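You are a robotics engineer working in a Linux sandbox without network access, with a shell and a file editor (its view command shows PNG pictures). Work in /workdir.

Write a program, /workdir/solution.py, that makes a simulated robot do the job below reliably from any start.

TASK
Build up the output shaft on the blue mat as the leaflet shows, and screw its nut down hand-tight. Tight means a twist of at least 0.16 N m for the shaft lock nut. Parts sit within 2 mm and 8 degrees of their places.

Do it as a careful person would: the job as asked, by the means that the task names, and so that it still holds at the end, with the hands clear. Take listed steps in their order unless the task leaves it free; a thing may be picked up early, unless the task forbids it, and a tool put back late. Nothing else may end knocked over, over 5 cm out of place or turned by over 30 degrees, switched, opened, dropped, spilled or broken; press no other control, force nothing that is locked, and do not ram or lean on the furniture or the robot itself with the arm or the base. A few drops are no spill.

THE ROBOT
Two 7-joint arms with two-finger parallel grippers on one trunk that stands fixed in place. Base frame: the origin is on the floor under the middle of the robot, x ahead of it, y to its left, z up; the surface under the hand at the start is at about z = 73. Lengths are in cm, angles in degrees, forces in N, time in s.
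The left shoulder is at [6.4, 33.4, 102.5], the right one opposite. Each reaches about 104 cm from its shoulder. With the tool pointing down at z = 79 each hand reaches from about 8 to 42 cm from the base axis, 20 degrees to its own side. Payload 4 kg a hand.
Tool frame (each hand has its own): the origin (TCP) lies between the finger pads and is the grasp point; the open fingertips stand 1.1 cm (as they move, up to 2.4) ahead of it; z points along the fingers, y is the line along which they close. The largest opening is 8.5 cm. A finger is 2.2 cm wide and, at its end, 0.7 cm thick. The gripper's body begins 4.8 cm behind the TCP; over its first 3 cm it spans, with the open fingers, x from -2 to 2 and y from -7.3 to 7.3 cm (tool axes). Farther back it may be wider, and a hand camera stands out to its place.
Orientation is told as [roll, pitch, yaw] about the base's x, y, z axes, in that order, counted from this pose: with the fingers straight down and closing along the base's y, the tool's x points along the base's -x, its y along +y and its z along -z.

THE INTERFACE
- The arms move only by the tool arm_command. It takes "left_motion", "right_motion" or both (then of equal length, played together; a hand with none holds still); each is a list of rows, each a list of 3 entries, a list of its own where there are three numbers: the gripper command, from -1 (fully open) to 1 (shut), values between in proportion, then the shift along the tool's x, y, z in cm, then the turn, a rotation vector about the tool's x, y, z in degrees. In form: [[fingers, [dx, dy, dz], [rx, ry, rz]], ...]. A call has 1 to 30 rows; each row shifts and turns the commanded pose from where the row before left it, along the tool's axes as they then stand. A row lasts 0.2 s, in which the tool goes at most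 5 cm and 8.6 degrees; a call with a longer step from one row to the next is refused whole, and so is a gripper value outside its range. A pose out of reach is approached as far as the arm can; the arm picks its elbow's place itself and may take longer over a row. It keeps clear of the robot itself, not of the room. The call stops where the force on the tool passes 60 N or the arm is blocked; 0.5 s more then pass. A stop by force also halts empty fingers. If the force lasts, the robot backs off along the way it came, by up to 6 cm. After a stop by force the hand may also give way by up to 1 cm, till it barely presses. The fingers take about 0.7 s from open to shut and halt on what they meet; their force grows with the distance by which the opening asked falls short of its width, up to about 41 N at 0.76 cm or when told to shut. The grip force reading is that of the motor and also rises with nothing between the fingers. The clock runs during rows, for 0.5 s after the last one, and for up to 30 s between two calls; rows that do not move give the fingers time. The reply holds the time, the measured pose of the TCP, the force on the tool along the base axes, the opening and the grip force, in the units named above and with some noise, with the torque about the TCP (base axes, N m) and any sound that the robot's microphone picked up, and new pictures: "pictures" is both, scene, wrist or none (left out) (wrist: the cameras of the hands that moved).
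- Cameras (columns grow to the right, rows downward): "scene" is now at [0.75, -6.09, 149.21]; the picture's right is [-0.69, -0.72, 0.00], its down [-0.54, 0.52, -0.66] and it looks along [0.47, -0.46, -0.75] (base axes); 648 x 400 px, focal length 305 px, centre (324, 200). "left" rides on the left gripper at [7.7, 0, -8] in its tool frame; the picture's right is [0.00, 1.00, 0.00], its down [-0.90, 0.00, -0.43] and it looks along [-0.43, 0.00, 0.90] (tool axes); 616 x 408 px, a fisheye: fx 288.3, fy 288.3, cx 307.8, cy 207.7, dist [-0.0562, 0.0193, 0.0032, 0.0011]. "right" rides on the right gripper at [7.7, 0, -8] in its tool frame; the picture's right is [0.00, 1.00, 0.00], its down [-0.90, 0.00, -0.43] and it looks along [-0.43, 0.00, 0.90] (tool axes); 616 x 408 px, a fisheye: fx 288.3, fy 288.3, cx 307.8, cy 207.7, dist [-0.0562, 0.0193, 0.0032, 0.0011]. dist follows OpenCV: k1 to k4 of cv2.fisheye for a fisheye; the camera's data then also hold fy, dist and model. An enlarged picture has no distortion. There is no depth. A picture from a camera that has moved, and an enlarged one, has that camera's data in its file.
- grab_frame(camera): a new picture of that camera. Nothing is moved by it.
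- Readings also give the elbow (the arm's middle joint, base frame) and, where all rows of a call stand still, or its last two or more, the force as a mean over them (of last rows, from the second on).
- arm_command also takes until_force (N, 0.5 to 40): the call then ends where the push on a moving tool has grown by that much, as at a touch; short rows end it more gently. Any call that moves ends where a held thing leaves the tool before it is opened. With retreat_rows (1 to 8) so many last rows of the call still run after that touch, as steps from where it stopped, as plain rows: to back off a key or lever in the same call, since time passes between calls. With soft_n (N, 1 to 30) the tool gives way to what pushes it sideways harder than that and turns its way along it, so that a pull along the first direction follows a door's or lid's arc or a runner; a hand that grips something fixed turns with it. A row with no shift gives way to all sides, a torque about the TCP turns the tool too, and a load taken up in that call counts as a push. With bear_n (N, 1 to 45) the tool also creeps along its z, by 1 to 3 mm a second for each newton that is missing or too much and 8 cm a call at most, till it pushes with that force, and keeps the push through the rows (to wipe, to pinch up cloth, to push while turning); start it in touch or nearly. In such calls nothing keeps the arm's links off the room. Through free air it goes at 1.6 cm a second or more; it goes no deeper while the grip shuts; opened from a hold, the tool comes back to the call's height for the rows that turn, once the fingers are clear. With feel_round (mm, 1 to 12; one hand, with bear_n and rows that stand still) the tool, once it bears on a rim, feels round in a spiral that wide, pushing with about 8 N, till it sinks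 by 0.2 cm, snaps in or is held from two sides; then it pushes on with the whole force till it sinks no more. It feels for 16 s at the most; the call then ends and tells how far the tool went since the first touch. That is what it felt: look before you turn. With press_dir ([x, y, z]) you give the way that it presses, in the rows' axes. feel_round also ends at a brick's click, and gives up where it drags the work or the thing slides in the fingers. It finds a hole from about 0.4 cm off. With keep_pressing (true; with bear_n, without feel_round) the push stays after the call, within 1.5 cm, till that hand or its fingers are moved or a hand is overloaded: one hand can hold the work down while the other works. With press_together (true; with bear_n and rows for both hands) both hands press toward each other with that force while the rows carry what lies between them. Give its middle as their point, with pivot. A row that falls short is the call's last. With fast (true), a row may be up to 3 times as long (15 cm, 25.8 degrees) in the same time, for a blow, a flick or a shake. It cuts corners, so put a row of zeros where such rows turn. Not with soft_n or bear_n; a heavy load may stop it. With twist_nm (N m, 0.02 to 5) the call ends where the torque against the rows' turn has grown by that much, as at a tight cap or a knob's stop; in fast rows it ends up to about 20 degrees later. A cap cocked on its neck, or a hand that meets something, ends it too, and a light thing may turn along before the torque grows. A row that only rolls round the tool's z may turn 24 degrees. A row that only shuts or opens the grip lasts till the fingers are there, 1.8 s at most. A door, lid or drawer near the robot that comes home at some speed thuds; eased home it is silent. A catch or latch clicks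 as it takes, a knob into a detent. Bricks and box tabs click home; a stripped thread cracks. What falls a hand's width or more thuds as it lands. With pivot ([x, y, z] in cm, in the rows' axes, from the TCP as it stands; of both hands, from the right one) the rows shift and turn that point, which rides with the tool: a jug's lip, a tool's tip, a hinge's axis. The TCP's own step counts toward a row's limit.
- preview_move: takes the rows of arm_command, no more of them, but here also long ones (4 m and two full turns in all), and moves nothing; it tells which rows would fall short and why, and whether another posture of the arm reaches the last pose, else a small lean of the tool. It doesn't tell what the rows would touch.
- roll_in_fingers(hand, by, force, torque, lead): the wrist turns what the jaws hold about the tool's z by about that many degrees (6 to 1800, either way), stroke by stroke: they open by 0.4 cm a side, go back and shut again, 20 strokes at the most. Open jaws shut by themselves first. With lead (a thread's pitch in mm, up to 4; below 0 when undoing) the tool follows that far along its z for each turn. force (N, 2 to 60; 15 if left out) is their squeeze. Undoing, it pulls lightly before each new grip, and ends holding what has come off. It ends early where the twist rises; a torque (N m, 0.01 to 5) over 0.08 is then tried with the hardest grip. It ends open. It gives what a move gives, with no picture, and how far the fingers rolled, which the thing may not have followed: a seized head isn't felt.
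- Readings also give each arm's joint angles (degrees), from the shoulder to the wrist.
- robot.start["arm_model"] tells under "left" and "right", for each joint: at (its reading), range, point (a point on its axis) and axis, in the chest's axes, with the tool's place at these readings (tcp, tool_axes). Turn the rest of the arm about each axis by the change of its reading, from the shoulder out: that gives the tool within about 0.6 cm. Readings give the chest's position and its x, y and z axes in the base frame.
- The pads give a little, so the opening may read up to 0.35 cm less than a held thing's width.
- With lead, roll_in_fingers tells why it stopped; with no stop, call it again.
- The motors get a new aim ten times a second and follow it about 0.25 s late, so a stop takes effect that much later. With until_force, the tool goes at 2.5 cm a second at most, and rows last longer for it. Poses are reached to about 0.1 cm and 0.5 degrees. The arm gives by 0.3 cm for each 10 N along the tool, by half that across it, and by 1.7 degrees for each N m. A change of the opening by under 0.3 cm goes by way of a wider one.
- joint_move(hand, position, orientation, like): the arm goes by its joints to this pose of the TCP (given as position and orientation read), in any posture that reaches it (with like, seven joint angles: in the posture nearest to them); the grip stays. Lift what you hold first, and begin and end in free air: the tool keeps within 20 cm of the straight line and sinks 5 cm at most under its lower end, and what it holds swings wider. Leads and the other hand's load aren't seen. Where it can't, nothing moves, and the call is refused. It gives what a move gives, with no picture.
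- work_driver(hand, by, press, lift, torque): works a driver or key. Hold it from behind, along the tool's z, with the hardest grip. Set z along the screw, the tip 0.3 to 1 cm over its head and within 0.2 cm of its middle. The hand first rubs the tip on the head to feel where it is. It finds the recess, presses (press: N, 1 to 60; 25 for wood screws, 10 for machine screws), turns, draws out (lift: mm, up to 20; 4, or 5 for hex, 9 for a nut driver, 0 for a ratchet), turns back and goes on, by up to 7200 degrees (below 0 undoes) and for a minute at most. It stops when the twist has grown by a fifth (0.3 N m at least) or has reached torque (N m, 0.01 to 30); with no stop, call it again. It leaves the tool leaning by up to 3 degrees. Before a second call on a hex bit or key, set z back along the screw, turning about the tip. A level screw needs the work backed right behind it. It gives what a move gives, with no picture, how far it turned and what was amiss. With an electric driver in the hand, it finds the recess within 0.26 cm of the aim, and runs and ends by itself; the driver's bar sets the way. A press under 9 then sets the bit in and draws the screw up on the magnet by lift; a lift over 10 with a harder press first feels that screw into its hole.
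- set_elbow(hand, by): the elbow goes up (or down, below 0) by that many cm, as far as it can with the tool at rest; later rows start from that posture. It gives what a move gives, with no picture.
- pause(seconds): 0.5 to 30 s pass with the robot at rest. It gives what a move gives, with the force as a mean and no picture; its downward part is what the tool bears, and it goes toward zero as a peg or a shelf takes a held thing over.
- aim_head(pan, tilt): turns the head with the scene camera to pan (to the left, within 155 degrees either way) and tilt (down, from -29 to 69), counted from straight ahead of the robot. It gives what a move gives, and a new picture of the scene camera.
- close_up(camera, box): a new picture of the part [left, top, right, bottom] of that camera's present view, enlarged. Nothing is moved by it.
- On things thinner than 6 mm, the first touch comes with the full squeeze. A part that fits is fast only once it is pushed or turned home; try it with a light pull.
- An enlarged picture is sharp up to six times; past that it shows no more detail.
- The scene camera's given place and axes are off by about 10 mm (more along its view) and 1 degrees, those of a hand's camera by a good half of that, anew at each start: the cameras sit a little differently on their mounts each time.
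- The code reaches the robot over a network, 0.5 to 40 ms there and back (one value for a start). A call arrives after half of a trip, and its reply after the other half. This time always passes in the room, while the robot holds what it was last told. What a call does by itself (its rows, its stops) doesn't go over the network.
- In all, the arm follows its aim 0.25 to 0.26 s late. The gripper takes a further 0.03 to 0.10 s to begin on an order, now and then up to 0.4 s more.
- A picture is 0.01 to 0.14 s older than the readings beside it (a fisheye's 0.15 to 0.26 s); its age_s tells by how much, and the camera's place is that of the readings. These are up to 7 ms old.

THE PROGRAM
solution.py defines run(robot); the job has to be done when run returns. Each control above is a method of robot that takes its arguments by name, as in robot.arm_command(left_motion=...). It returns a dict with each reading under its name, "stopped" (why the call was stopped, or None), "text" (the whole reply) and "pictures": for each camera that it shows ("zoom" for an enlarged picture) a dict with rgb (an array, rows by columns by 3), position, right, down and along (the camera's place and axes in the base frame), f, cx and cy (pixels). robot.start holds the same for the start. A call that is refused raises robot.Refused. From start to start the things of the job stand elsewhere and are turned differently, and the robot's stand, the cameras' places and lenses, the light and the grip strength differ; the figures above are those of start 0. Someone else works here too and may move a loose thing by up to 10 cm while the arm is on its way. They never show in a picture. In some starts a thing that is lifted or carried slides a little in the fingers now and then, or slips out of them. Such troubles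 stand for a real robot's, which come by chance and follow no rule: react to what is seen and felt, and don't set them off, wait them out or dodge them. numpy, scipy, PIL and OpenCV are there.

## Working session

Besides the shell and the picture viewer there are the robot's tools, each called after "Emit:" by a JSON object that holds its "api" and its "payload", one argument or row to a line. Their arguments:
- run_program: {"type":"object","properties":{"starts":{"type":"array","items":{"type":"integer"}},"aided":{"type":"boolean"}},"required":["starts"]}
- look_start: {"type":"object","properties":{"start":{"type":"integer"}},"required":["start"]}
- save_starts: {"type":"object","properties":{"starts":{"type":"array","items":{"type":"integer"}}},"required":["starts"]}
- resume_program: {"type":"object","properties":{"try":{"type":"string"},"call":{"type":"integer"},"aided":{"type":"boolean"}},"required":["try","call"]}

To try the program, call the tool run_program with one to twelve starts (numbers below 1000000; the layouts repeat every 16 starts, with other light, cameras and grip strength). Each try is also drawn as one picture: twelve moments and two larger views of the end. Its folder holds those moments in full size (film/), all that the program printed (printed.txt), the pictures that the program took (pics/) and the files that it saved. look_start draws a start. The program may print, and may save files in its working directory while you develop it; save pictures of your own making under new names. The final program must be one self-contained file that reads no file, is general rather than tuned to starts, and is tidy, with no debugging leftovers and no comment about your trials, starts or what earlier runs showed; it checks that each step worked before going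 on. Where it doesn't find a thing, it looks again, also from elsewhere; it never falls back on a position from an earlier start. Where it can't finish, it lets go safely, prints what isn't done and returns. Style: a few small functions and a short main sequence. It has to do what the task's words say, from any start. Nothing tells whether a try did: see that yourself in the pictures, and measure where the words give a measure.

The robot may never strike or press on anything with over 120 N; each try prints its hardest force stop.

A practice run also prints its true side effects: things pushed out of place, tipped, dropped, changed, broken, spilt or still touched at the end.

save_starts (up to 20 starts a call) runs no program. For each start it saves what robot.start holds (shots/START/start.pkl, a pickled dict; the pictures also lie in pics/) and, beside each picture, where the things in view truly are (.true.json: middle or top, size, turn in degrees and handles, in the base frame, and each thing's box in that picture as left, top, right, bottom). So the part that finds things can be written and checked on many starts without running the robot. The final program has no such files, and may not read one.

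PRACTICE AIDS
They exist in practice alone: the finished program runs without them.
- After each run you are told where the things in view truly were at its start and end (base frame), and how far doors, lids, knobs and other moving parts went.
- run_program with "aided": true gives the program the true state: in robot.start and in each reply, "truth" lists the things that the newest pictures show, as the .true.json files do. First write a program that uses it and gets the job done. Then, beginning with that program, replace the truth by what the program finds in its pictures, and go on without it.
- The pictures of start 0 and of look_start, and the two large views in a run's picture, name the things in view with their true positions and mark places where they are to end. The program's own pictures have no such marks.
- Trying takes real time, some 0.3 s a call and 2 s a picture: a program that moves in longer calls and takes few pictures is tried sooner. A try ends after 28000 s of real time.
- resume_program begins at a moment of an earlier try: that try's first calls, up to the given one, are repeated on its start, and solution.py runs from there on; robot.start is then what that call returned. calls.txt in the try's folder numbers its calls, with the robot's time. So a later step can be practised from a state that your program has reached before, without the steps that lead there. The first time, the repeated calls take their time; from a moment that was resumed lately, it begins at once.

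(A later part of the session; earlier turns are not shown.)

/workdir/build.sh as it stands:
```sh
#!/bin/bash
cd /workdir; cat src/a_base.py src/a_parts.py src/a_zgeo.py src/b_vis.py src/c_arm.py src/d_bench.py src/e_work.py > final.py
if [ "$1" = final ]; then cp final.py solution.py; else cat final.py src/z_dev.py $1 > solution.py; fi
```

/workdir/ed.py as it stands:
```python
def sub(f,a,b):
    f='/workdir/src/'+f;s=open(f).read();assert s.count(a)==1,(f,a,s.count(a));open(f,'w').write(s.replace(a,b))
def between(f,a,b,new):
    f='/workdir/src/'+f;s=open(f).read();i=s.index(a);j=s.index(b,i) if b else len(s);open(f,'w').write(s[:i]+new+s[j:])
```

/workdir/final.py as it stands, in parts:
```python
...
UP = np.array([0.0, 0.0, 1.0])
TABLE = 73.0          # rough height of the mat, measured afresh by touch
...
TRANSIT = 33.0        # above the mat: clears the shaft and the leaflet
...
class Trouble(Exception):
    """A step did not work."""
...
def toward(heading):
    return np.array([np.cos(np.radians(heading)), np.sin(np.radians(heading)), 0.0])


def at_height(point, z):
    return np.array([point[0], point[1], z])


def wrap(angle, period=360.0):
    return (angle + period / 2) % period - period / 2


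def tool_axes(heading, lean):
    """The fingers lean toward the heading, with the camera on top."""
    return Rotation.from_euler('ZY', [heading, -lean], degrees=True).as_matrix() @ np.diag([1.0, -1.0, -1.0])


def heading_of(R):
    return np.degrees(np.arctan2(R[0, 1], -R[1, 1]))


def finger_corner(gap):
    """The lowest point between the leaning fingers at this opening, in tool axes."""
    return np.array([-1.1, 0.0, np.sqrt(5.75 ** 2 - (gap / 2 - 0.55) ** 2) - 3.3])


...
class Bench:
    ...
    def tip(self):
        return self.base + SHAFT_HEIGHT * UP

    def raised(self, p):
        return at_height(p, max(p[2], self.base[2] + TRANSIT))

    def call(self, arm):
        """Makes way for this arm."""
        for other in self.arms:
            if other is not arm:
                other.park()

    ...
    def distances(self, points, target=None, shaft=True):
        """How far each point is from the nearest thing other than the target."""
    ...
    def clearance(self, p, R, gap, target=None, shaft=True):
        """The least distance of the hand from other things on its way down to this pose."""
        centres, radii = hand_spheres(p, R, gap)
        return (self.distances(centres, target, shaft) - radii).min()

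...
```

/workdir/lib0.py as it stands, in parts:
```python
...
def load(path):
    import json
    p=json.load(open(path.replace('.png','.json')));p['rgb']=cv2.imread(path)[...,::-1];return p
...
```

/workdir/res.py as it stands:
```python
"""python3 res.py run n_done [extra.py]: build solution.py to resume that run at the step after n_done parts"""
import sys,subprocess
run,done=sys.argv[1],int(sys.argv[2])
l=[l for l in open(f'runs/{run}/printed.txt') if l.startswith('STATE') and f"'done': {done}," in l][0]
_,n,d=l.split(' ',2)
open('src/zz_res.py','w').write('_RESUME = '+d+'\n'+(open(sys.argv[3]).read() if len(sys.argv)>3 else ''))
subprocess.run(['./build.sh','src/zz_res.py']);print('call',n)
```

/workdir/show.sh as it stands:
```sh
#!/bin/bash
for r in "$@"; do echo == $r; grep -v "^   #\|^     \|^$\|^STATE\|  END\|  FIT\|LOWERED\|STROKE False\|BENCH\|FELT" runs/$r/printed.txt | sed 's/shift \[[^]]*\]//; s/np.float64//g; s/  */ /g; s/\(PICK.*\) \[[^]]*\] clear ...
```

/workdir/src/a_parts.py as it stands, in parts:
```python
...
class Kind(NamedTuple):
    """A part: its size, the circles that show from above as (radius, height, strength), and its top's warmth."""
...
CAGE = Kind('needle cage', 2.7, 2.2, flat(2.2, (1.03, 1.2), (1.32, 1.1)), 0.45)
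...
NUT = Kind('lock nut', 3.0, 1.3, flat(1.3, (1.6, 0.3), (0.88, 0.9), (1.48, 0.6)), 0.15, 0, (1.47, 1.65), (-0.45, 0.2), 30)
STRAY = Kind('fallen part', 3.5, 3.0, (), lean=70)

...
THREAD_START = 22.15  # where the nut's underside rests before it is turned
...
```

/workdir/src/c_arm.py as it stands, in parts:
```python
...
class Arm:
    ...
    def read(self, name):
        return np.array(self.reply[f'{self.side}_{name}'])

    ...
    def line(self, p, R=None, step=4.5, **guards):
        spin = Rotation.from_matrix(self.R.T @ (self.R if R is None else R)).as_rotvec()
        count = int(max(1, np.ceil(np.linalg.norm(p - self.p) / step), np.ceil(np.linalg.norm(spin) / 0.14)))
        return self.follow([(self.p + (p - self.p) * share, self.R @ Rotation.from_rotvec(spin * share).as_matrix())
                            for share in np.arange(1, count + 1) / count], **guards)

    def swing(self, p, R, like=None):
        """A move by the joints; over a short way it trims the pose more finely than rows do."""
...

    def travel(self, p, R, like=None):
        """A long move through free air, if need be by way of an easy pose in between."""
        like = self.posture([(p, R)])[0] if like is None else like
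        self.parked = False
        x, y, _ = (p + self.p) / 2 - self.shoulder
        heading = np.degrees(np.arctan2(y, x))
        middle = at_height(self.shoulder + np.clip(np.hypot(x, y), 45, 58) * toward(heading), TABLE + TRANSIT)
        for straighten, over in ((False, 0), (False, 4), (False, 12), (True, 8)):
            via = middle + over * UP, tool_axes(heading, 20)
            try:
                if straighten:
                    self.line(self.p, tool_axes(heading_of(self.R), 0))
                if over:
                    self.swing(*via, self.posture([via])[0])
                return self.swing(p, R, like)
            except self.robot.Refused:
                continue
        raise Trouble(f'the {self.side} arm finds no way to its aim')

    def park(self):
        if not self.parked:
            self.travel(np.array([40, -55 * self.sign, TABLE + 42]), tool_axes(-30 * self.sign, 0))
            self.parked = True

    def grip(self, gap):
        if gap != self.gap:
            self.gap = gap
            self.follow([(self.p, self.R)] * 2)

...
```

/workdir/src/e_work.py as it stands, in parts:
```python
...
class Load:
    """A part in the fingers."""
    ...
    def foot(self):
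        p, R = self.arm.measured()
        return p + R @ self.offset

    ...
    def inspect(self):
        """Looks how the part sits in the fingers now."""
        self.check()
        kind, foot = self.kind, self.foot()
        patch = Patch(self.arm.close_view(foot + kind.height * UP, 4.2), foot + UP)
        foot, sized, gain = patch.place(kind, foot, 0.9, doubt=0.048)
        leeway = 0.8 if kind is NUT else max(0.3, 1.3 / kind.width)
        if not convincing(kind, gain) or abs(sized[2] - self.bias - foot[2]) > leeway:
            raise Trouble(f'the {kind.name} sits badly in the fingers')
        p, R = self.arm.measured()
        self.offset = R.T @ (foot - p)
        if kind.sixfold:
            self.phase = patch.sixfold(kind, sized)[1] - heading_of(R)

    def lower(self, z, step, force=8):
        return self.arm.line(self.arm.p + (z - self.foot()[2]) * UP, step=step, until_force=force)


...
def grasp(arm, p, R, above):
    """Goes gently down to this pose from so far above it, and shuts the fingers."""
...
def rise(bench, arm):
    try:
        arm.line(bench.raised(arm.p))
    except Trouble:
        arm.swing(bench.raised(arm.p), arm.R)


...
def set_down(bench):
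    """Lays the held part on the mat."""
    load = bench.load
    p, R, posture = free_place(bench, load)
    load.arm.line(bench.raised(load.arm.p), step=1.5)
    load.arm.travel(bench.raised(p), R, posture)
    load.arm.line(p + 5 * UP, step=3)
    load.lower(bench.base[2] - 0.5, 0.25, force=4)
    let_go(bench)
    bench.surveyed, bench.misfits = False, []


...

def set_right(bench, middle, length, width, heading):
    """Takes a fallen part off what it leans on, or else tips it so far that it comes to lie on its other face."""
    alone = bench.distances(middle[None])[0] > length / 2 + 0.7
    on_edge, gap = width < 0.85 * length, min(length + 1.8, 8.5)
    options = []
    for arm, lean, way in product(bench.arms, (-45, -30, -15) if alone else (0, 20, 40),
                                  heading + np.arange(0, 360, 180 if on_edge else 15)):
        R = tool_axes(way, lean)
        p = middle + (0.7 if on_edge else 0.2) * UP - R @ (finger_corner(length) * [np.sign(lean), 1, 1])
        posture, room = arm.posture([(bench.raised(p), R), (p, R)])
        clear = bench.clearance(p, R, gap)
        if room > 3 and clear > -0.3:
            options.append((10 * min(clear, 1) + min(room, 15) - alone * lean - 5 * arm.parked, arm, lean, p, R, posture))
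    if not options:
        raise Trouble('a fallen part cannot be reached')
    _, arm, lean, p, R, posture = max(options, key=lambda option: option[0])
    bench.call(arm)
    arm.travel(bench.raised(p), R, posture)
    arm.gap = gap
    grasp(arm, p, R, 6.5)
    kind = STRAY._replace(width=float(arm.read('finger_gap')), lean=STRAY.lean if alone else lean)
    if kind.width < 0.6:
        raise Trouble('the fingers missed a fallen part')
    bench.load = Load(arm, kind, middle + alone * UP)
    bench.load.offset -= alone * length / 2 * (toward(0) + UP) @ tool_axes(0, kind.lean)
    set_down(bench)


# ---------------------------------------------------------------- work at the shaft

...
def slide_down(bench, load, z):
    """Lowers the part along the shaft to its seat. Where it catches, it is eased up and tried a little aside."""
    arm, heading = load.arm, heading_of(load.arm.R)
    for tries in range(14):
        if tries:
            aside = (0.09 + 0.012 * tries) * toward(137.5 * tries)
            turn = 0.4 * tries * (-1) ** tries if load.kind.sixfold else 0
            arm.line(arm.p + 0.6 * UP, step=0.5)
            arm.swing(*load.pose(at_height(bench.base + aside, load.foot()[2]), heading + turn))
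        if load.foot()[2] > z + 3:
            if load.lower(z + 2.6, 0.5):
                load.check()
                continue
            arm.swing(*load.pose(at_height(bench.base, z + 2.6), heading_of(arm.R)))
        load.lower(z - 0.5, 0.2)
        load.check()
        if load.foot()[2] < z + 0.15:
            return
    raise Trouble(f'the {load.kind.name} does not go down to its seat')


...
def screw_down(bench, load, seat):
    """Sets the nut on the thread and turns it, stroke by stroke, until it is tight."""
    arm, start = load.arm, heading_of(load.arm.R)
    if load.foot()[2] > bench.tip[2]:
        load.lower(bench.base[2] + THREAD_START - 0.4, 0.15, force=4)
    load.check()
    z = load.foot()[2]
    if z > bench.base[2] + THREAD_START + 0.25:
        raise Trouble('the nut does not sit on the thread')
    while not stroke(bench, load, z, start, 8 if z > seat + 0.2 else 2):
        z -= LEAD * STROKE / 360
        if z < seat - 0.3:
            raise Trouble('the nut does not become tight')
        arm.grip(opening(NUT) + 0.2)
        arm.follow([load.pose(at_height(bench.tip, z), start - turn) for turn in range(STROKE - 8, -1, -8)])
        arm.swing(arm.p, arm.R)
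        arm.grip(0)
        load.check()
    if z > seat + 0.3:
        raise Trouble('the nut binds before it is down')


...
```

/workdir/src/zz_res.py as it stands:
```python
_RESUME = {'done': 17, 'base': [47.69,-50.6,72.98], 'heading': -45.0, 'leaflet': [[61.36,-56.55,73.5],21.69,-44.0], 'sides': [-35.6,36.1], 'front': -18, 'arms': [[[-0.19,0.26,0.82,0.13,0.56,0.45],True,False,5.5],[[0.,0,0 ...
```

```bash
cd /workdir && python3 - <<'E'
from ed import *
between('c_arm.py',"    def travel(self","    def park",'''    def easy_place(self, near, reach):
        """The place at this reach from the shoulder on the way to a point, and its heading."""
        heading = np.degrees(np.arctan2(*(near - self.shoulder)[1::-1]))
        return at_height(self.shoulder + reach * toward(heading), TABLE + TRANSIT + 4), heading

    def travel(self, p, R, like=None):
        """A long move through free air, if need be by way of easy poses in between."""
        like = self.posture([(p, R)])[0] if like is None else like
        self.parked = False
        for draw_in, reach in product((False, True), (0, 55, 45)):
            try:
                if reach:
                    place, heading = self.easy_place((p + self.p) / 2, reach)
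                    via = place + (55 - reach) / 2 * UP, tool_axes(heading, 20)
                    self.swing(*via, self.posture([via])[0])
                elif draw_in:
                    self.line(self.easy_place(self.p, 46)[0], tool_axes(heading_of(self.R), 0))
                return self.swing(p, R, like)
            except self.robot.Refused:
                continue
        raise Trouble(f'the {self.side} arm finds no way to its aim')

''')
sub('e_work.py',"leeway = 0.8 if kind is NUT else max(0.3, 1.3 / kind.width)","leeway = 0.8 if kind is NUT else max(0.35, 1.9 / kind.width)")
sub('e_work.py',"load.lower(bench.base[2] - 0.5, 0.25, force=4)","load.lower(bench.base[2] - 2.5, 0.25, force=4)")
between('e_work.py',"def set_right","# ---------------------------------------------------------------- work at",'''def grasp_stray(bench, middle, length, headings, leans):
    """Grips a fallen part across its length, leaning as far back as there is room for. Returns the arm and its lean."""
    gap, options = min(length + 1.8, 8.5), []
    for arm, lean, heading in product(bench.arms, leans, headings):
        R = tool_axes(heading, lean)
        p = middle + 0.25 * UP - R @ (finger_corner(length) * [np.sign(lean), 1, 1])
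        posture, room = arm.posture([(bench.raised(p), R), (p, R)])
        clear = bench.clearance(p, R, gap)
        if room > 3 and clear > -0.3:
            options.append((10 * min(clear, 1) + min(room, 15) - min(lean, 0) - 5 * arm.parked, arm, lean, p, R, posture))
    if not options:
        raise Trouble('a fallen part cannot be reached')
    _, arm, lean, p, R, posture = max(options, key=lambda option: option[0])
    bench.call(arm)
    arm.travel(bench.raised(p), R, posture)
    arm.gap = gap
    grasp(arm, p, R, 6.5)
    if arm.read('finger_gap') < 0.6:
        raise Trouble('the fingers missed a fallen part')
    return arm, lean


def set_right(bench, middle, length, width, heading):
    """Takes a fallen part off what it leans on, lays it flat if it stands on edge, or else turns it over."""
    alone = bench.distances(middle[None])[0] > length / 2 + 0.7
    on_edge, oblong = width < max(3.7, 0.85 * length), width < 0.85 * length
    leans = (-45, -30, -15) if alone else (0, 20, 40)
    arm, lean = grasp_stray(bench, middle, length, heading + np.arange(0, 360, 180 if oblong else 90 if on_edge else 15), leans)
    if on_edge and alone and arm.read('finger_gap') < CAGE.width - 0.3:
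        arm.grip(min(length + 1.8, 8.5))
        rise(bench, arm)
        arm, lean = grasp_stray(bench, middle, length, heading_of(arm.R) + np.array([90, -90]), leans)
    kind = STRAY._replace(width=float(arm.read('finger_gap')), lean=min(lean + alone * (90 if on_edge else 115), 70))
    bench.load = Load(arm, kind, middle + alone * UP)
    bench.load.offset -= alone * length / 2 * (UP + (not on_edge) * toward(0)) @ tool_axes(0, kind.lean)
    set_down(bench)


''')
sub('a_parts.py',"STRAY = Kind('fallen part', 3.5, 3.0, (), lean=70)","STRAY = Kind('fallen part', 3.5, 3.0, ())")
sub('e_work.py',"""        load.lower(z - 0.5, 0.2)
""","""        load.lower(z - 0.5, 0.2, force=4 if load.kind is NUT else 8)
""")
between('e_work.py',"    arm, start = load.arm, heading_of(load.arm.R)\n    if load.foot()[2] > bench.tip[2]:","    while not stroke",'''    if load.foot()[2] > bench.base[2] + THREAD_START + 0.15:
        slide_down(bench, load, bench.base[2] + THREAD_START)
    arm, start, z = load.arm, heading_of(load.arm.R), load.foot()[2]
''')
E
python3 res.py 033_start10 7
```

```text
call 307
```

```bash
cd /workdir && python3 - <<'E'
from ed import *
sub('e_work.py',"""    arm, lean = grasp_stray(bench, middle, length, heading + np.arange(0, 360, 180 if oblong else 90 if on_edge else 15), leans)
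""","""    headings = heading + np.arange(0, 360, 180 if oblong else 90 if on_edge else 15)
    arm, lean = grasp_stray(bench, middle + 0.5 * oblong * UP, length, headings, leans)
""")
E
cat > src/x_stop.py <<'E'
_persist = persist
def persist(b, step):
    return len(b.steps) > 18 - _RESUME['done'] - _MORE and _persist(b, step)
_MORE = 1
E
python3 res.py 033_start10 7 src/x_stop.py; sed -n 307p runs/033_start10/calls.txt
```

```text
call 307
307 480.6 s arm_command
```

Emit:
{"api": "resume_program", "payload": {
  "try": "033_start10",
  "call": 307,
  "aided": true
}}

```text
start 10: the program ran to its end; ended at 1170 s after 436 calls; force stops 0; side effects: none; picture: runs/034_start10/film.png
truly, at the start (base frame, cm): shaft bearing cone middle [64.4, 20.8, 73.8], turned -108.0 degrees; bronze thrust ring middle [69.5, -30.5, 73.4], turned -95.0 degrees; needle cage middle [54.0, 31.4, 74.1], turned 70.0 degrees; red-marked gear middle [57.8, 0.9, 74.1], turned 164.0 degrees; brass synchro ring middle [57.9, -21.1, 73.4], turned 28.0 degrees; dark synchro hub middle [56.7, 19.5, 73.8], turned -162.0 degrees; grooved shift sleeve middle [67.7, -13.7, 73.8], turned 160.0 degrees; needle cage middle [76.4, -25.8, 74.1], turned -91.0 degrees; brass synchro ring middle [76.0, 27.8, 73.4], turned -159.0 degrees; blue-marked gear middle [58.2, -8.3, 74.1], turned 28.0 degrees; wide black distance ring middle [71.7, 17.1, 73.4], turned 122.0 degrees; green-marked gear middle [67.3, -22.6, 73.7], turned 18.0 degrees; bright distance collar middle [78.9, -35.2, 73.5], turned -150.0 degrees; yellow-marked gear middle [66.0, 9.0, 73.7], turned 22.0 degrees; white-marked gear middle [68.3, 28.5, 73.7], turned 67.0 degrees; shaft bearing cone middle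 [76.1, -15.5, 73.8], turned 143.0 degrees
truly, at the end (base frame, cm): shaft bearing cone middle [69.5, -2.0, 77.8], turned -139.0 degrees; bronze thrust ring middle [69.5, -30.5, 73.4], turned -95.0 degrees; red-marked gear middle [69.5, -2.0, 80.6], turned 164.0 degrees; brass synchro ring middle [69.5, -2.0, 81.3], turned 63.0 degrees; dark synchro hub middle [69.5, -2.0, 82.5], turned 151.0 degrees; grooved shift sleeve middle [69.5, -2.0, 82.5], turned 160.0 degrees; needle cage middle [69.5, -2.0, 84.4], turned 60.0 degrees; brass synchro ring middle [76.0, 27.8, 73.4], turned -159.0 degrees; blue-marked gear middle [58.2, -8.3, 74.1], turned 28.0 degrees; wide black distance ring middle [71.7, 17.1, 73.4], turned 122.0 degrees; green-marked gear middle [67.3, -22.6, 73.7], turned 18.0 degrees; bright distance collar middle [78.9, -35.2, 73.5], turned -150.0 degrees; yellow-marked gear middle [66.0, 9.0, 73.7], turned 22.0 degrees; white-marked gear middle [68.3, 28.5, 73.7], turned 67.0 degrees; shaft bearing cone middle [76.1, -15.5, 73.8], turned 143.0 degrees; shaft lock nut middle [75.2, 8.9, 73.6], turned 20.0 degrees
.62, 88.25] F [0.4, -0.2, -1.9] T [-0.02, 0.0, -0.01] gap 2.57 q [51, 50, 10, 88, 77, 40, -124]  
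  LOWERED [-0.02  0.05 12.89]
   #432 1163.4 jointr  p [68.26, -1.63, 88.24] F [-0.2, 0.4, -0.3] T [0.02, -0.01, 0.01] gap 2.57 q [51, 50, 10, 88, 77, 40, -124]  
   #433 1167.1 arm_cr {'until_force': 8} p [68.28, -1.68, 85.68] F [0.5, -1.5, 6.6] T [-0.11, 0.0, 0.01] gap 2.57 q [52, 53, 12, 88, 80, 38, -128]  
  LOWERED [ 0.02 -0.01 10.32]
   #434 1168.7 arm_cr  p [68.27, -1.67, 85.68] F [-0.3, 0.4, 0.3] T [-0.02, -0.03, 0.0] gap 4.25 q [52, 53, 12, 88, 80, 38, -128]  
   #435 1170.2 arm_cr  p [68.36, -2.02, 105.78] F [0.4, 0.4, -0.8] T [-0.01, -0.02, -0.03] gap 4.25 q [46, 36, 3, 78, 61, 51, -94]  
Not done: brass synchro ring, blue-marked gear, black distance ring, green-marked gear, bright distance collar, yellow-marked gear, white-marked gear, bearing cone, bronze thrust ring, lock nut
```

```bash
cd /workdir; ./show.sh 034_start10 | head -40; grep -c REFUSED runs/034_start10/printed.txt
```

```text
== 034_start10
SURVEY 10 of 11 
STRAY (array([ 73.82, -20.03, 73. ]), 3.1952290534973145, 3.1249992847442627, (-69.44395446777345)) [('needle cage', [73.7, -20.1, 74.4], 18.0, 90)]
a fallen part cannot be reached
SURVEY 10 of 11 
STRAY (array([ 73.04, -20.35, 73. ]), 3.083225727081299, 3.035787582397461, (-71.56512260437012)) [('needle cage', [73.1, -20.3, 74.4], 20.0, 90)]
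a fallen part cannot be reached
SURVEY 10 of 11 
STRAY (array([ 72.18, -20.71, 73. ]), 3.0357916355133057, 2.9883532524108887, (-71.56497764587401)) [('needle cage', [72.2, -20.6, 74.4], 19.0, 90)]
a fallen part cannot be reached
SURVEY 10 of 11 
STRAY (array([ 72.19, -20.78, 73. ]), 3.060253381729126, 3.031526803970337, (16.69940376281738)) [('needle cage', [72.2, -20.7, 74.3], 19.0, 90)]
a fallen part cannot be reached
SURVEY 10 of 11 
STRAY (array([ 72.22, -20.8 , 73. ]), 3.0258564949035645, 3.0126922130584717, (-74.74472904205322)) [('needle cage', [72.2, -20.7, 74.3], 17.0, 90)]
a fallen part cannot be reached
SURVEY 10 of 11 
STRAY (array([ 72.17, -20.91, 73. ]), 3.0749928951263428, 3.0099072456359863, (12.528620719909672)) [('needle cage', [72.2, -20.8, 74.3], 15.0, 90)]
the fingers missed a fallen part
SURVEY 10 of 11 
STRAY (array([ 76.22, -29.94, 73. ]), 3.311727285385132, 3.2559092044830322, (-29.745006561279336)) [('needle cage', [76.2, -29.8, 74.4], -121.0, 90)]
FREE [57.1 16.6 74.9] 0.0 [ 63.91 39.59 -0. 75.69 69.59 56.09 -101.9 ]
 REFUSED joint_move it found no way there; nothing moved
SURVEY 11 of 11 
PICK needle cage [57.99 16.82 73. ] right 10 clear 6.4
 HOVER [58.02 16.78 73. ] [(1.41, 'bright d'), (2.65, 'needle c')] [('needle cage', [58.0, 16.9, 74.1], 86.0, 180)]
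 INSPECT [57.98 16.7 77.07] phase 10.0 gain 0.91 dz -0.15 mid z 78.17 [('needle cage', [58.0, 16.8, 78.2], 86.0, 180)]
 INSPECT [69.6 -2.05 96.83] phase -15.0 gain 0.78 dz -0.18 mid z 97.93 [('needle cage', [69.6, -2.0, 97.9], 61.0, 180)]
Not done: brass synchro ring, blue-marked gear, black distance ring, green-marked gear, bright distance collar, yellow-marked gear, white-marked gear, bearing cone, bronze thrust ring, lock 
1
```

```bash
cd /workdir && python3 - <<'E'
from ed import *
between('e_work.py',"def grasp_stray","# ---------------------------------------------------------------- work at",'''def grasp_stray(bench, middle, length, leans, heading, period):
    """Grips a fallen part, if there is room with the first of the leans and the heading or one whole periods from it."""
    gap, options = min(length + 1.8, 8.5), []
    for arm, lean, turn in product(bench.arms, leans, range(0, 360, 15)):
        R = tool_axes(heading + turn, lean)
        p = middle + 0.25 * UP - R @ (finger_corner(length) * [np.sign(lean), 1, 1])
        posture, room = arm.posture([(bench.raised(p), R), (p, R)])
        clear = bench.clearance(p, R, gap)
        if room > 3 and clear > -0.3:
            effort = 5 * arm.parked + (lean - leans[0]) * (0.2 if period > 15 else 1) + abs(wrap(turn, period))
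            options.append((10 * min(clear, 1) + min(room, 15) - effort, arm, lean, p, R, posture))
    if not options:
        raise Trouble('a fallen part cannot be reached')
    _, arm, lean, p, R, posture = max(options, key=lambda option: option[0])
    bench.call(arm)
    arm.travel(bench.raised(p), R, posture)
    arm.gap = gap
    grasp(arm, p, R, 6.5)
    if arm.read('finger_gap') < 0.6:
        raise Trouble('the fingers missed a fallen part')
    return arm, lean


def tip_over(bench, arm, middle, lean, turn):
    """Lays the held fallen part down in a free place, tipped by as much of this turn as the hand allows."""
    kind = STRAY._replace(width=float(arm.read('finger_gap')), lean=min(lean + turn, 70))
    bench.load = Load(arm, kind, middle + (turn > 0) * UP)
    bench.load.offset -= kind.width / 2 * ((turn > 0) * UP + (turn > 90) * toward(0)) @ tool_axes(0, kind.lean)
    set_down(bench)


def set_right(bench, middle, length, width, heading):
    """Lays a fallen part flat if it stands on edge, takes it off what it leans on, or else turns it over."""
    oblong = width < 0.85 * length
    if oblong or width < 3.7:
        arm, lean = grasp_stray(bench, middle + 0.5 * oblong * UP, length, (-15, 0, 15), heading, 180 if oblong else 90)
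        if arm.read('finger_gap') < CAGE.width - 0.3:
            arm.grip(min(length + 1.8, 8.5))
            rise(bench, arm)
            arm, lean = grasp_stray(bench, middle, length, (-15, 0, 15), heading_of(arm.R) + 90, 180)
        tip_over(bench, arm, middle, lean, 90)
    else:
        alone = bench.distances(middle[None])[0] > length / 2 + 0.7
        arm, lean = grasp_stray(bench, middle, length, (-45, -30) * int(alone) + (0, 20, 40), heading, 15)
        tip_over(bench, arm, middle, lean, 115 if lean < 0 else 0)


''')
E
grep -B8 "fingers missed" runs/034_start10/printed.txt | cut -c1-170 | tail -7;  grep -A12 "^STRAY.*76.22" runs/034_start10/printed.txt | cut -c1-170; ls runs/034_start10/film
```

```text
STRAY (array([ 72.17, -20.91,  73.  ]), 3.0749928951263428, 3.0099072456359863, np.float64(12.528620719909672)) [('needle cage', [72.2, -20.8, 74.3], 15.0, 90)]
   #332 991.3 jointr  p [71.29, -21.08, 106.0] F [0.7, -0.5, -0.4] T [-0.01, -0.01, 0.0] gap 8.51 q [45, 29, 54, 94, -61, 33, -128]  
   #333 993.3 arm_cr  p [71.43, -21.1, 82.35] F [-0.6, -0.1, 0.2] T [-0.01, -0.02, -0.03] gap 4.91 q [38, 53, 45, 108, -129, 36, -68]  
   #334 996.5 arm_cr {'until_force': 6} p [71.27, -21.08, 75.81] F [-0.5, 0.0, -0.4] T [0.0, -0.02, -0.03] gap 4.91 q [38, 63, 45, 108, -139, 41, -63]  
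   #335 997.3 jointr  p [71.31, -21.04, 75.74] F [0.7, -0.6, 0.1] T [-0.02, -0.04, -0.02] gap 4.91 q [37, 62, 43, 108, -140, 40, -61]  
   #336 998.8 arm_cr  p [71.31, -21.03, 75.75] F [-0.3, -0.2, -0.5] T [-0.01, -0.02, -0.02] gap 0.03 q [37, 62, 43, 108, -140, 40, -61]  
the fingers missed a fallen part
STRAY (array([ 76.22, -29.94,  73.  ]), 3.311727285385132, 3.2559092044830322, np.float64(-29.745006561279336)) [('needle cage', [76.2, -29.8, 74.4], -121.0, 90)]
   #389 1081.7 jointr  p [76.04, -29.79, 105.98] F [0.2, -0.1, -0.5] T [0.03, 0.04, 0.01] gap 8.52 q [0, 41, -25, 55, 41, 68, 124]  
   #390 1083.6 arm_cr  p [76.05, -29.78, 82.26] F [-0.1, -0.7, -0.8] T [0.03, -0.04, 0.0] gap 5.12 q [2, 53, -16, 76, 54, 40, 101]  
   #391 1086.8 arm_cr {'until_force': 6} p [76.05, -29.76, 76.04] F [-0.4, -0.2, -0.1] T [0.02, -0.02, 0.0] gap 5.12 q [5, 58, -12, 77, 58, 34, 94]  
   #392 1087.5 jointr  p [76.03, -29.77, 75.84] F [0.1, -0.3, -0.7] T [0.03, 0.01, 0.0] gap 5.12 q [5, 58, -11, 77, 58, 33, 94]  
   #393 1088.9 arm_cr  p [76.03, -29.77, 75.85] F [0.6, 0.3, 0.0] T [-0.01, 0.0, -0.01] gap 2.69 q [5, 58, -11, 77, 58, 33, 94]  
FREE [57.1 16.6 74.9] 0.0 [  63.91   39.59   -0.     75.69   69.59   56.09 -101.9 ]
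   #394 1093.8 arm_cr  p [76.11, -29.95, 105.92] F [-0.1, -0.4, -1.4] T [0.02, 0.02, 0.0] gap 2.69 q [0, 41, -26, 55, 41, 69, 124]  
  REFUSED joint_move it found no way there; nothing moved
   #395 1101.3 jointr  p [56.47, -11.02, 110.05] F [-1.2, 0.0, -0.6] T [-0.02, -0.01, -0.02] gap 2.69 q [22, 18, -2, 78, 0, 64, 0]  
   #396 1107.3 jointr  p [57.09, 16.66, 105.93] F [0.2, -0.4, -1.2] T [-0.03, -0.03, 0.01] gap 2.69 q [65, 40, 1, 76, 69, 55, -102]  
   #397 1109.8 arm_cr  p [57.15, 16.7, 79.76] F [0.0, -0.6, 0.0] T [0.02, 0.02, 0.02] gap 2.69 q [69, 64, 9, 82, 87, 45, -140]  
   #398 1114.9 arm_cr {'until_force': 4} p [57.09, 16.69, 75.13] F [0.3, 0.2, 1.5] T [0.02, 0.0, -0.03] gap 2.69 q [69, 69, 10, 81, 89, 44, -144] stopped in row 23 (right
00_0s.png
01_47s.png
02_89s.png
03_131s.png
04_190s.png
05_270s.png
06_381s.png
07_528s.png
08_729s.png
09_854s.png
10_1003s.png
11_1170s.png
```

```bash
cd /workdir && cat build.sh && wc -l src/* && cat src/a_base.py src/a_parts.py src/a_zgeo.py
```

```text
#!/bin/bash
cd /workdir; cat src/a_base.py src/a_parts.py src/a_zgeo.py src/b_vis.py src/c_arm.py src/d_bench.py src/e_work.py > final.py
if [ "$1" = final ]; then cp final.py solution.py; else cat final.py src/z_dev.py $1 > solution.py; fi
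   27 src/a_base.py
   44 src/a_parts.py
   45 src/a_zgeo.py
  268 src/b_vis.py
  143 src/c_arm.py
  222 src/d_bench.py
  439 src/e_work.py
   17 src/x_flip.py
    4 src/x_stop.py
    4 src/x_tr.py
   69 src/z_dev.py
   16 src/zz_jam.py
   59 src/zz_lift.py
    6 src/zz_res.py
    4 src/zz_short.py
 1367 total
"""Builds up the output shaft: finds the parts, threads them on in the leaflet's order and screws the nut down."""
from itertools import product
from typing import NamedTuple

import cv2
import numpy as np
from scipy.optimize import least_squares, linear_sum_assignment
from scipy.spatial.transform import Rotation

UP = np.array([0.0, 0.0, 1.0])
TABLE = 73.0          # rough height of the mat, measured afresh by touch
SHAFT_HEIGHT = 22.6   # from the mat to the shaft's end
TRANSIT = 33.0        # above the mat: clears the shaft and the leaflet
LEAN = 55.0           # lets a held ring run down the shaft with the hand beside it
LEAD = 0.15           # of the nut's thread
STROKE = 120          # degrees that the nut is turned between two grips
TWIST = 0.35          # N m, safely more than hand-tight asks for
ATTEMPTS = 8          # at any one step
CAMERA = np.array([7.7, 0.0, -8.0])
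JOINT_LIMITS = np.array([175, 126, 175, 145, 175, 117, 175.0])
UPPER_ARM, FOREARM, HAND = 42.07, 31.43, 30.95


class Trouble(Exception):
    """A step did not work."""


# ---------------------------------------------------------------- the parts

class Kind(NamedTuple):
    """A part: its size, the circles that show from above as (radius, height, strength), and its top's warmth."""
    name: str
    width: float
    height: float
    circles: tuple
    warmth: float = 0.0
    teeth: int = 0
    sixfold: tuple = ()        # two radii between which its edge steps six times round
    grip: tuple = (0.0, 0.12)  # how far ahead of its middle and over its underside the fingers' corner goes
    lean: float = LEAN


def flat(height, *edges):
    return tuple((radius, height, strength) for radius, strength in edges)


SPLINE, GROOVES = ((0.82, 0.4), (0.92, -0.2), (1.04, 0.6)), (1.04, 0.82)
CONE = Kind('bearing cone', 4.3, 1.7, flat(1.7, (1.06, 0.7), (1.24, 0.6)) + flat(1.55, (1.42, 0.9), (1.86, 1.2)))
BRONZE = Kind('bronze thrust ring', 4.0, 0.8, flat(0.8, (1.08, 1.2), (1.96, 1.2)), 0.4)
CAGE = Kind('needle cage', 2.7, 2.2, flat(2.2, (1.03, 1.2), (1.32, 1.1)), 0.45)
RED = Kind('red-marked gear', 6.0, 2.2, flat(2.2, (1.4, 1.2), (1.73, 1.0)) + flat(1.4, (1.9, 0), (2.53, 0.9)), 0.65, 36)
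BRASS = Kind('brass synchro ring', 4.9, 0.8, flat(0.8, (1.82, 1.2), (2.2, 0.9)), 0.6)
HUB = Kind('dark synchro hub', 4.2, 1.6, flat(1.6, *SPLINE, (1.98, 0.7)), 0.15, sixfold=GROOVES)
SLEEVE = Kind('shift sleeve', 5.8, 1.6, flat(1.6, (2.24, 1.3), (2.82, 1.3)))
BLUE = Kind('blue-marked gear', 5.5, 2.2, flat(2.2, (1.38, 1.3), (1.84, 1.3), (2.3, 1.0)), -0.8, 32, grip=(0.0, 0.87))
BLACK = Kind('black distance ring', 3.6, 0.8, flat(0.8, (1.06, 1.1), (1.78, 1.1)))
GREEN = Kind('green-marked gear', 5.1, 1.4, flat(1.4, *SPLINE, (1.3, 1.3), (2.12, 0.8)), -0.1, 30, GROOVES)
COLLAR = Kind('bright distance collar', 2.7, 1.1, flat(1.1, (1.06, 1.1), (1.32, 1.1)))
YELLOW = Kind('yellow-marked gear', 4.6, 1.4, flat(1.4, *SPLINE, (1.3, 1.0), (1.88, 0.9)), 1.0, 27, GROOVES)
WHITE = Kind('white-marked gear', 4.1, 1.4, flat(1.4, *SPLINE, (1.31, 0.5), (1.62, 0.3)), 0.0, 24, GROOVES)
NUT = Kind('lock nut', 3.0, 1.3, flat(1.3, (1.6, 0.3), (0.88, 0.9), (1.48, 0.6)), 0.15, 0, (1.47, 1.65), (-0.45, 0.2), 30)
STRAY = Kind('fallen part', 3.5, 3.0, ())

# The leaflet's steps: each part, and how high above the mat its underside comes to rest.
STEPS = [(CONE, 4.0), (BRONZE, 5.7), (CAGE, 6.5), (RED, 6.5), (BRASS, 7.9), (HUB, 8.7), (SLEEVE, 8.7), (CAGE, 10.3),
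         (BRASS, 10.3), (BLUE, 10.3), (BLACK, 12.5), (GREEN, 13.3), (COLLAR, 14.7), (YELLOW, 15.8), (WHITE, 17.2),
         (CONE, 18.6), (BRONZE, 20.3), (NUT, 21.2)]
THREAD_START = 22.15  # where the nut's underside rests before it is turned
KINDS = list(dict.fromkeys(kind for kind, _ in STEPS))


# ---------------------------------------------------------------- geometry

def toward(heading):
    return np.array([np.cos(np.radians(heading)), np.sin(np.radians(heading)), 0.0])


def at_height(point, z):
    return np.array([point[0], point[1], z])


def wrap(angle, period=360.0):
    return (angle + period / 2) % period - period / 2


def tool_axes(heading, lean):
    """The fingers lean toward the heading, with the camera on top."""
    return Rotation.from_euler('ZY', [heading, -lean], degrees=True).as_matrix() @ np.diag([1.0, -1.0, -1.0])


def heading_of(R):
    return np.degrees(np.arctan2(R[0, 1], -R[1, 1]))


def finger_corner(gap):
    """The lowest point between the leaning fingers at this opening, in tool axes."""
    return np.array([-1.1, 0.0, np.sqrt(5.75 ** 2 - (gap / 2 - 0.55) ** 2) - 3.3])


def grip_pose(kind, foot, heading):
    """The tool's pose that holds a part with the middle of its underside at the foot."""
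    R = tool_axes(heading, kind.lean)
    return foot + kind.grip[0] * toward(heading) + kind.grip[1] * UP - R @ finger_corner(kind.width), R


def hand_spheres(p, R, gap):
    """Centres and radii of spheres that enclose the fingers, the gripper, its camera and the wrist."""
    spheres = [(8.2, 0, -9.1, 1.9), (-4.2, 0, -9.3, 1.5), (-4.2, 0, -11, 1.5), (0, 0, -11, 4), (0, 0, -16, 4.2),
               (0, 0, -21, 4.5), (0, 0, -26, 5), (0, 0, -31, 7.5)]
    for side in (-1, 1):
        spheres += [(0, side * (gap / 2 + 0.35), finger_corner(gap)[2] - 1, 1), (0, side * (gap / 2 + 0.8), -1.2, 1.3),
                    (0, side * (gap / 2 + 1.3), -4, 1.9), (0, 4 * side, -7.5, 2.1), (5.5, 3 * side, -15.5, 2.2)]
    spheres = np.array(spheres)
    return p + spheres[:, :3] @ R.T, spheres[:, 3]
```

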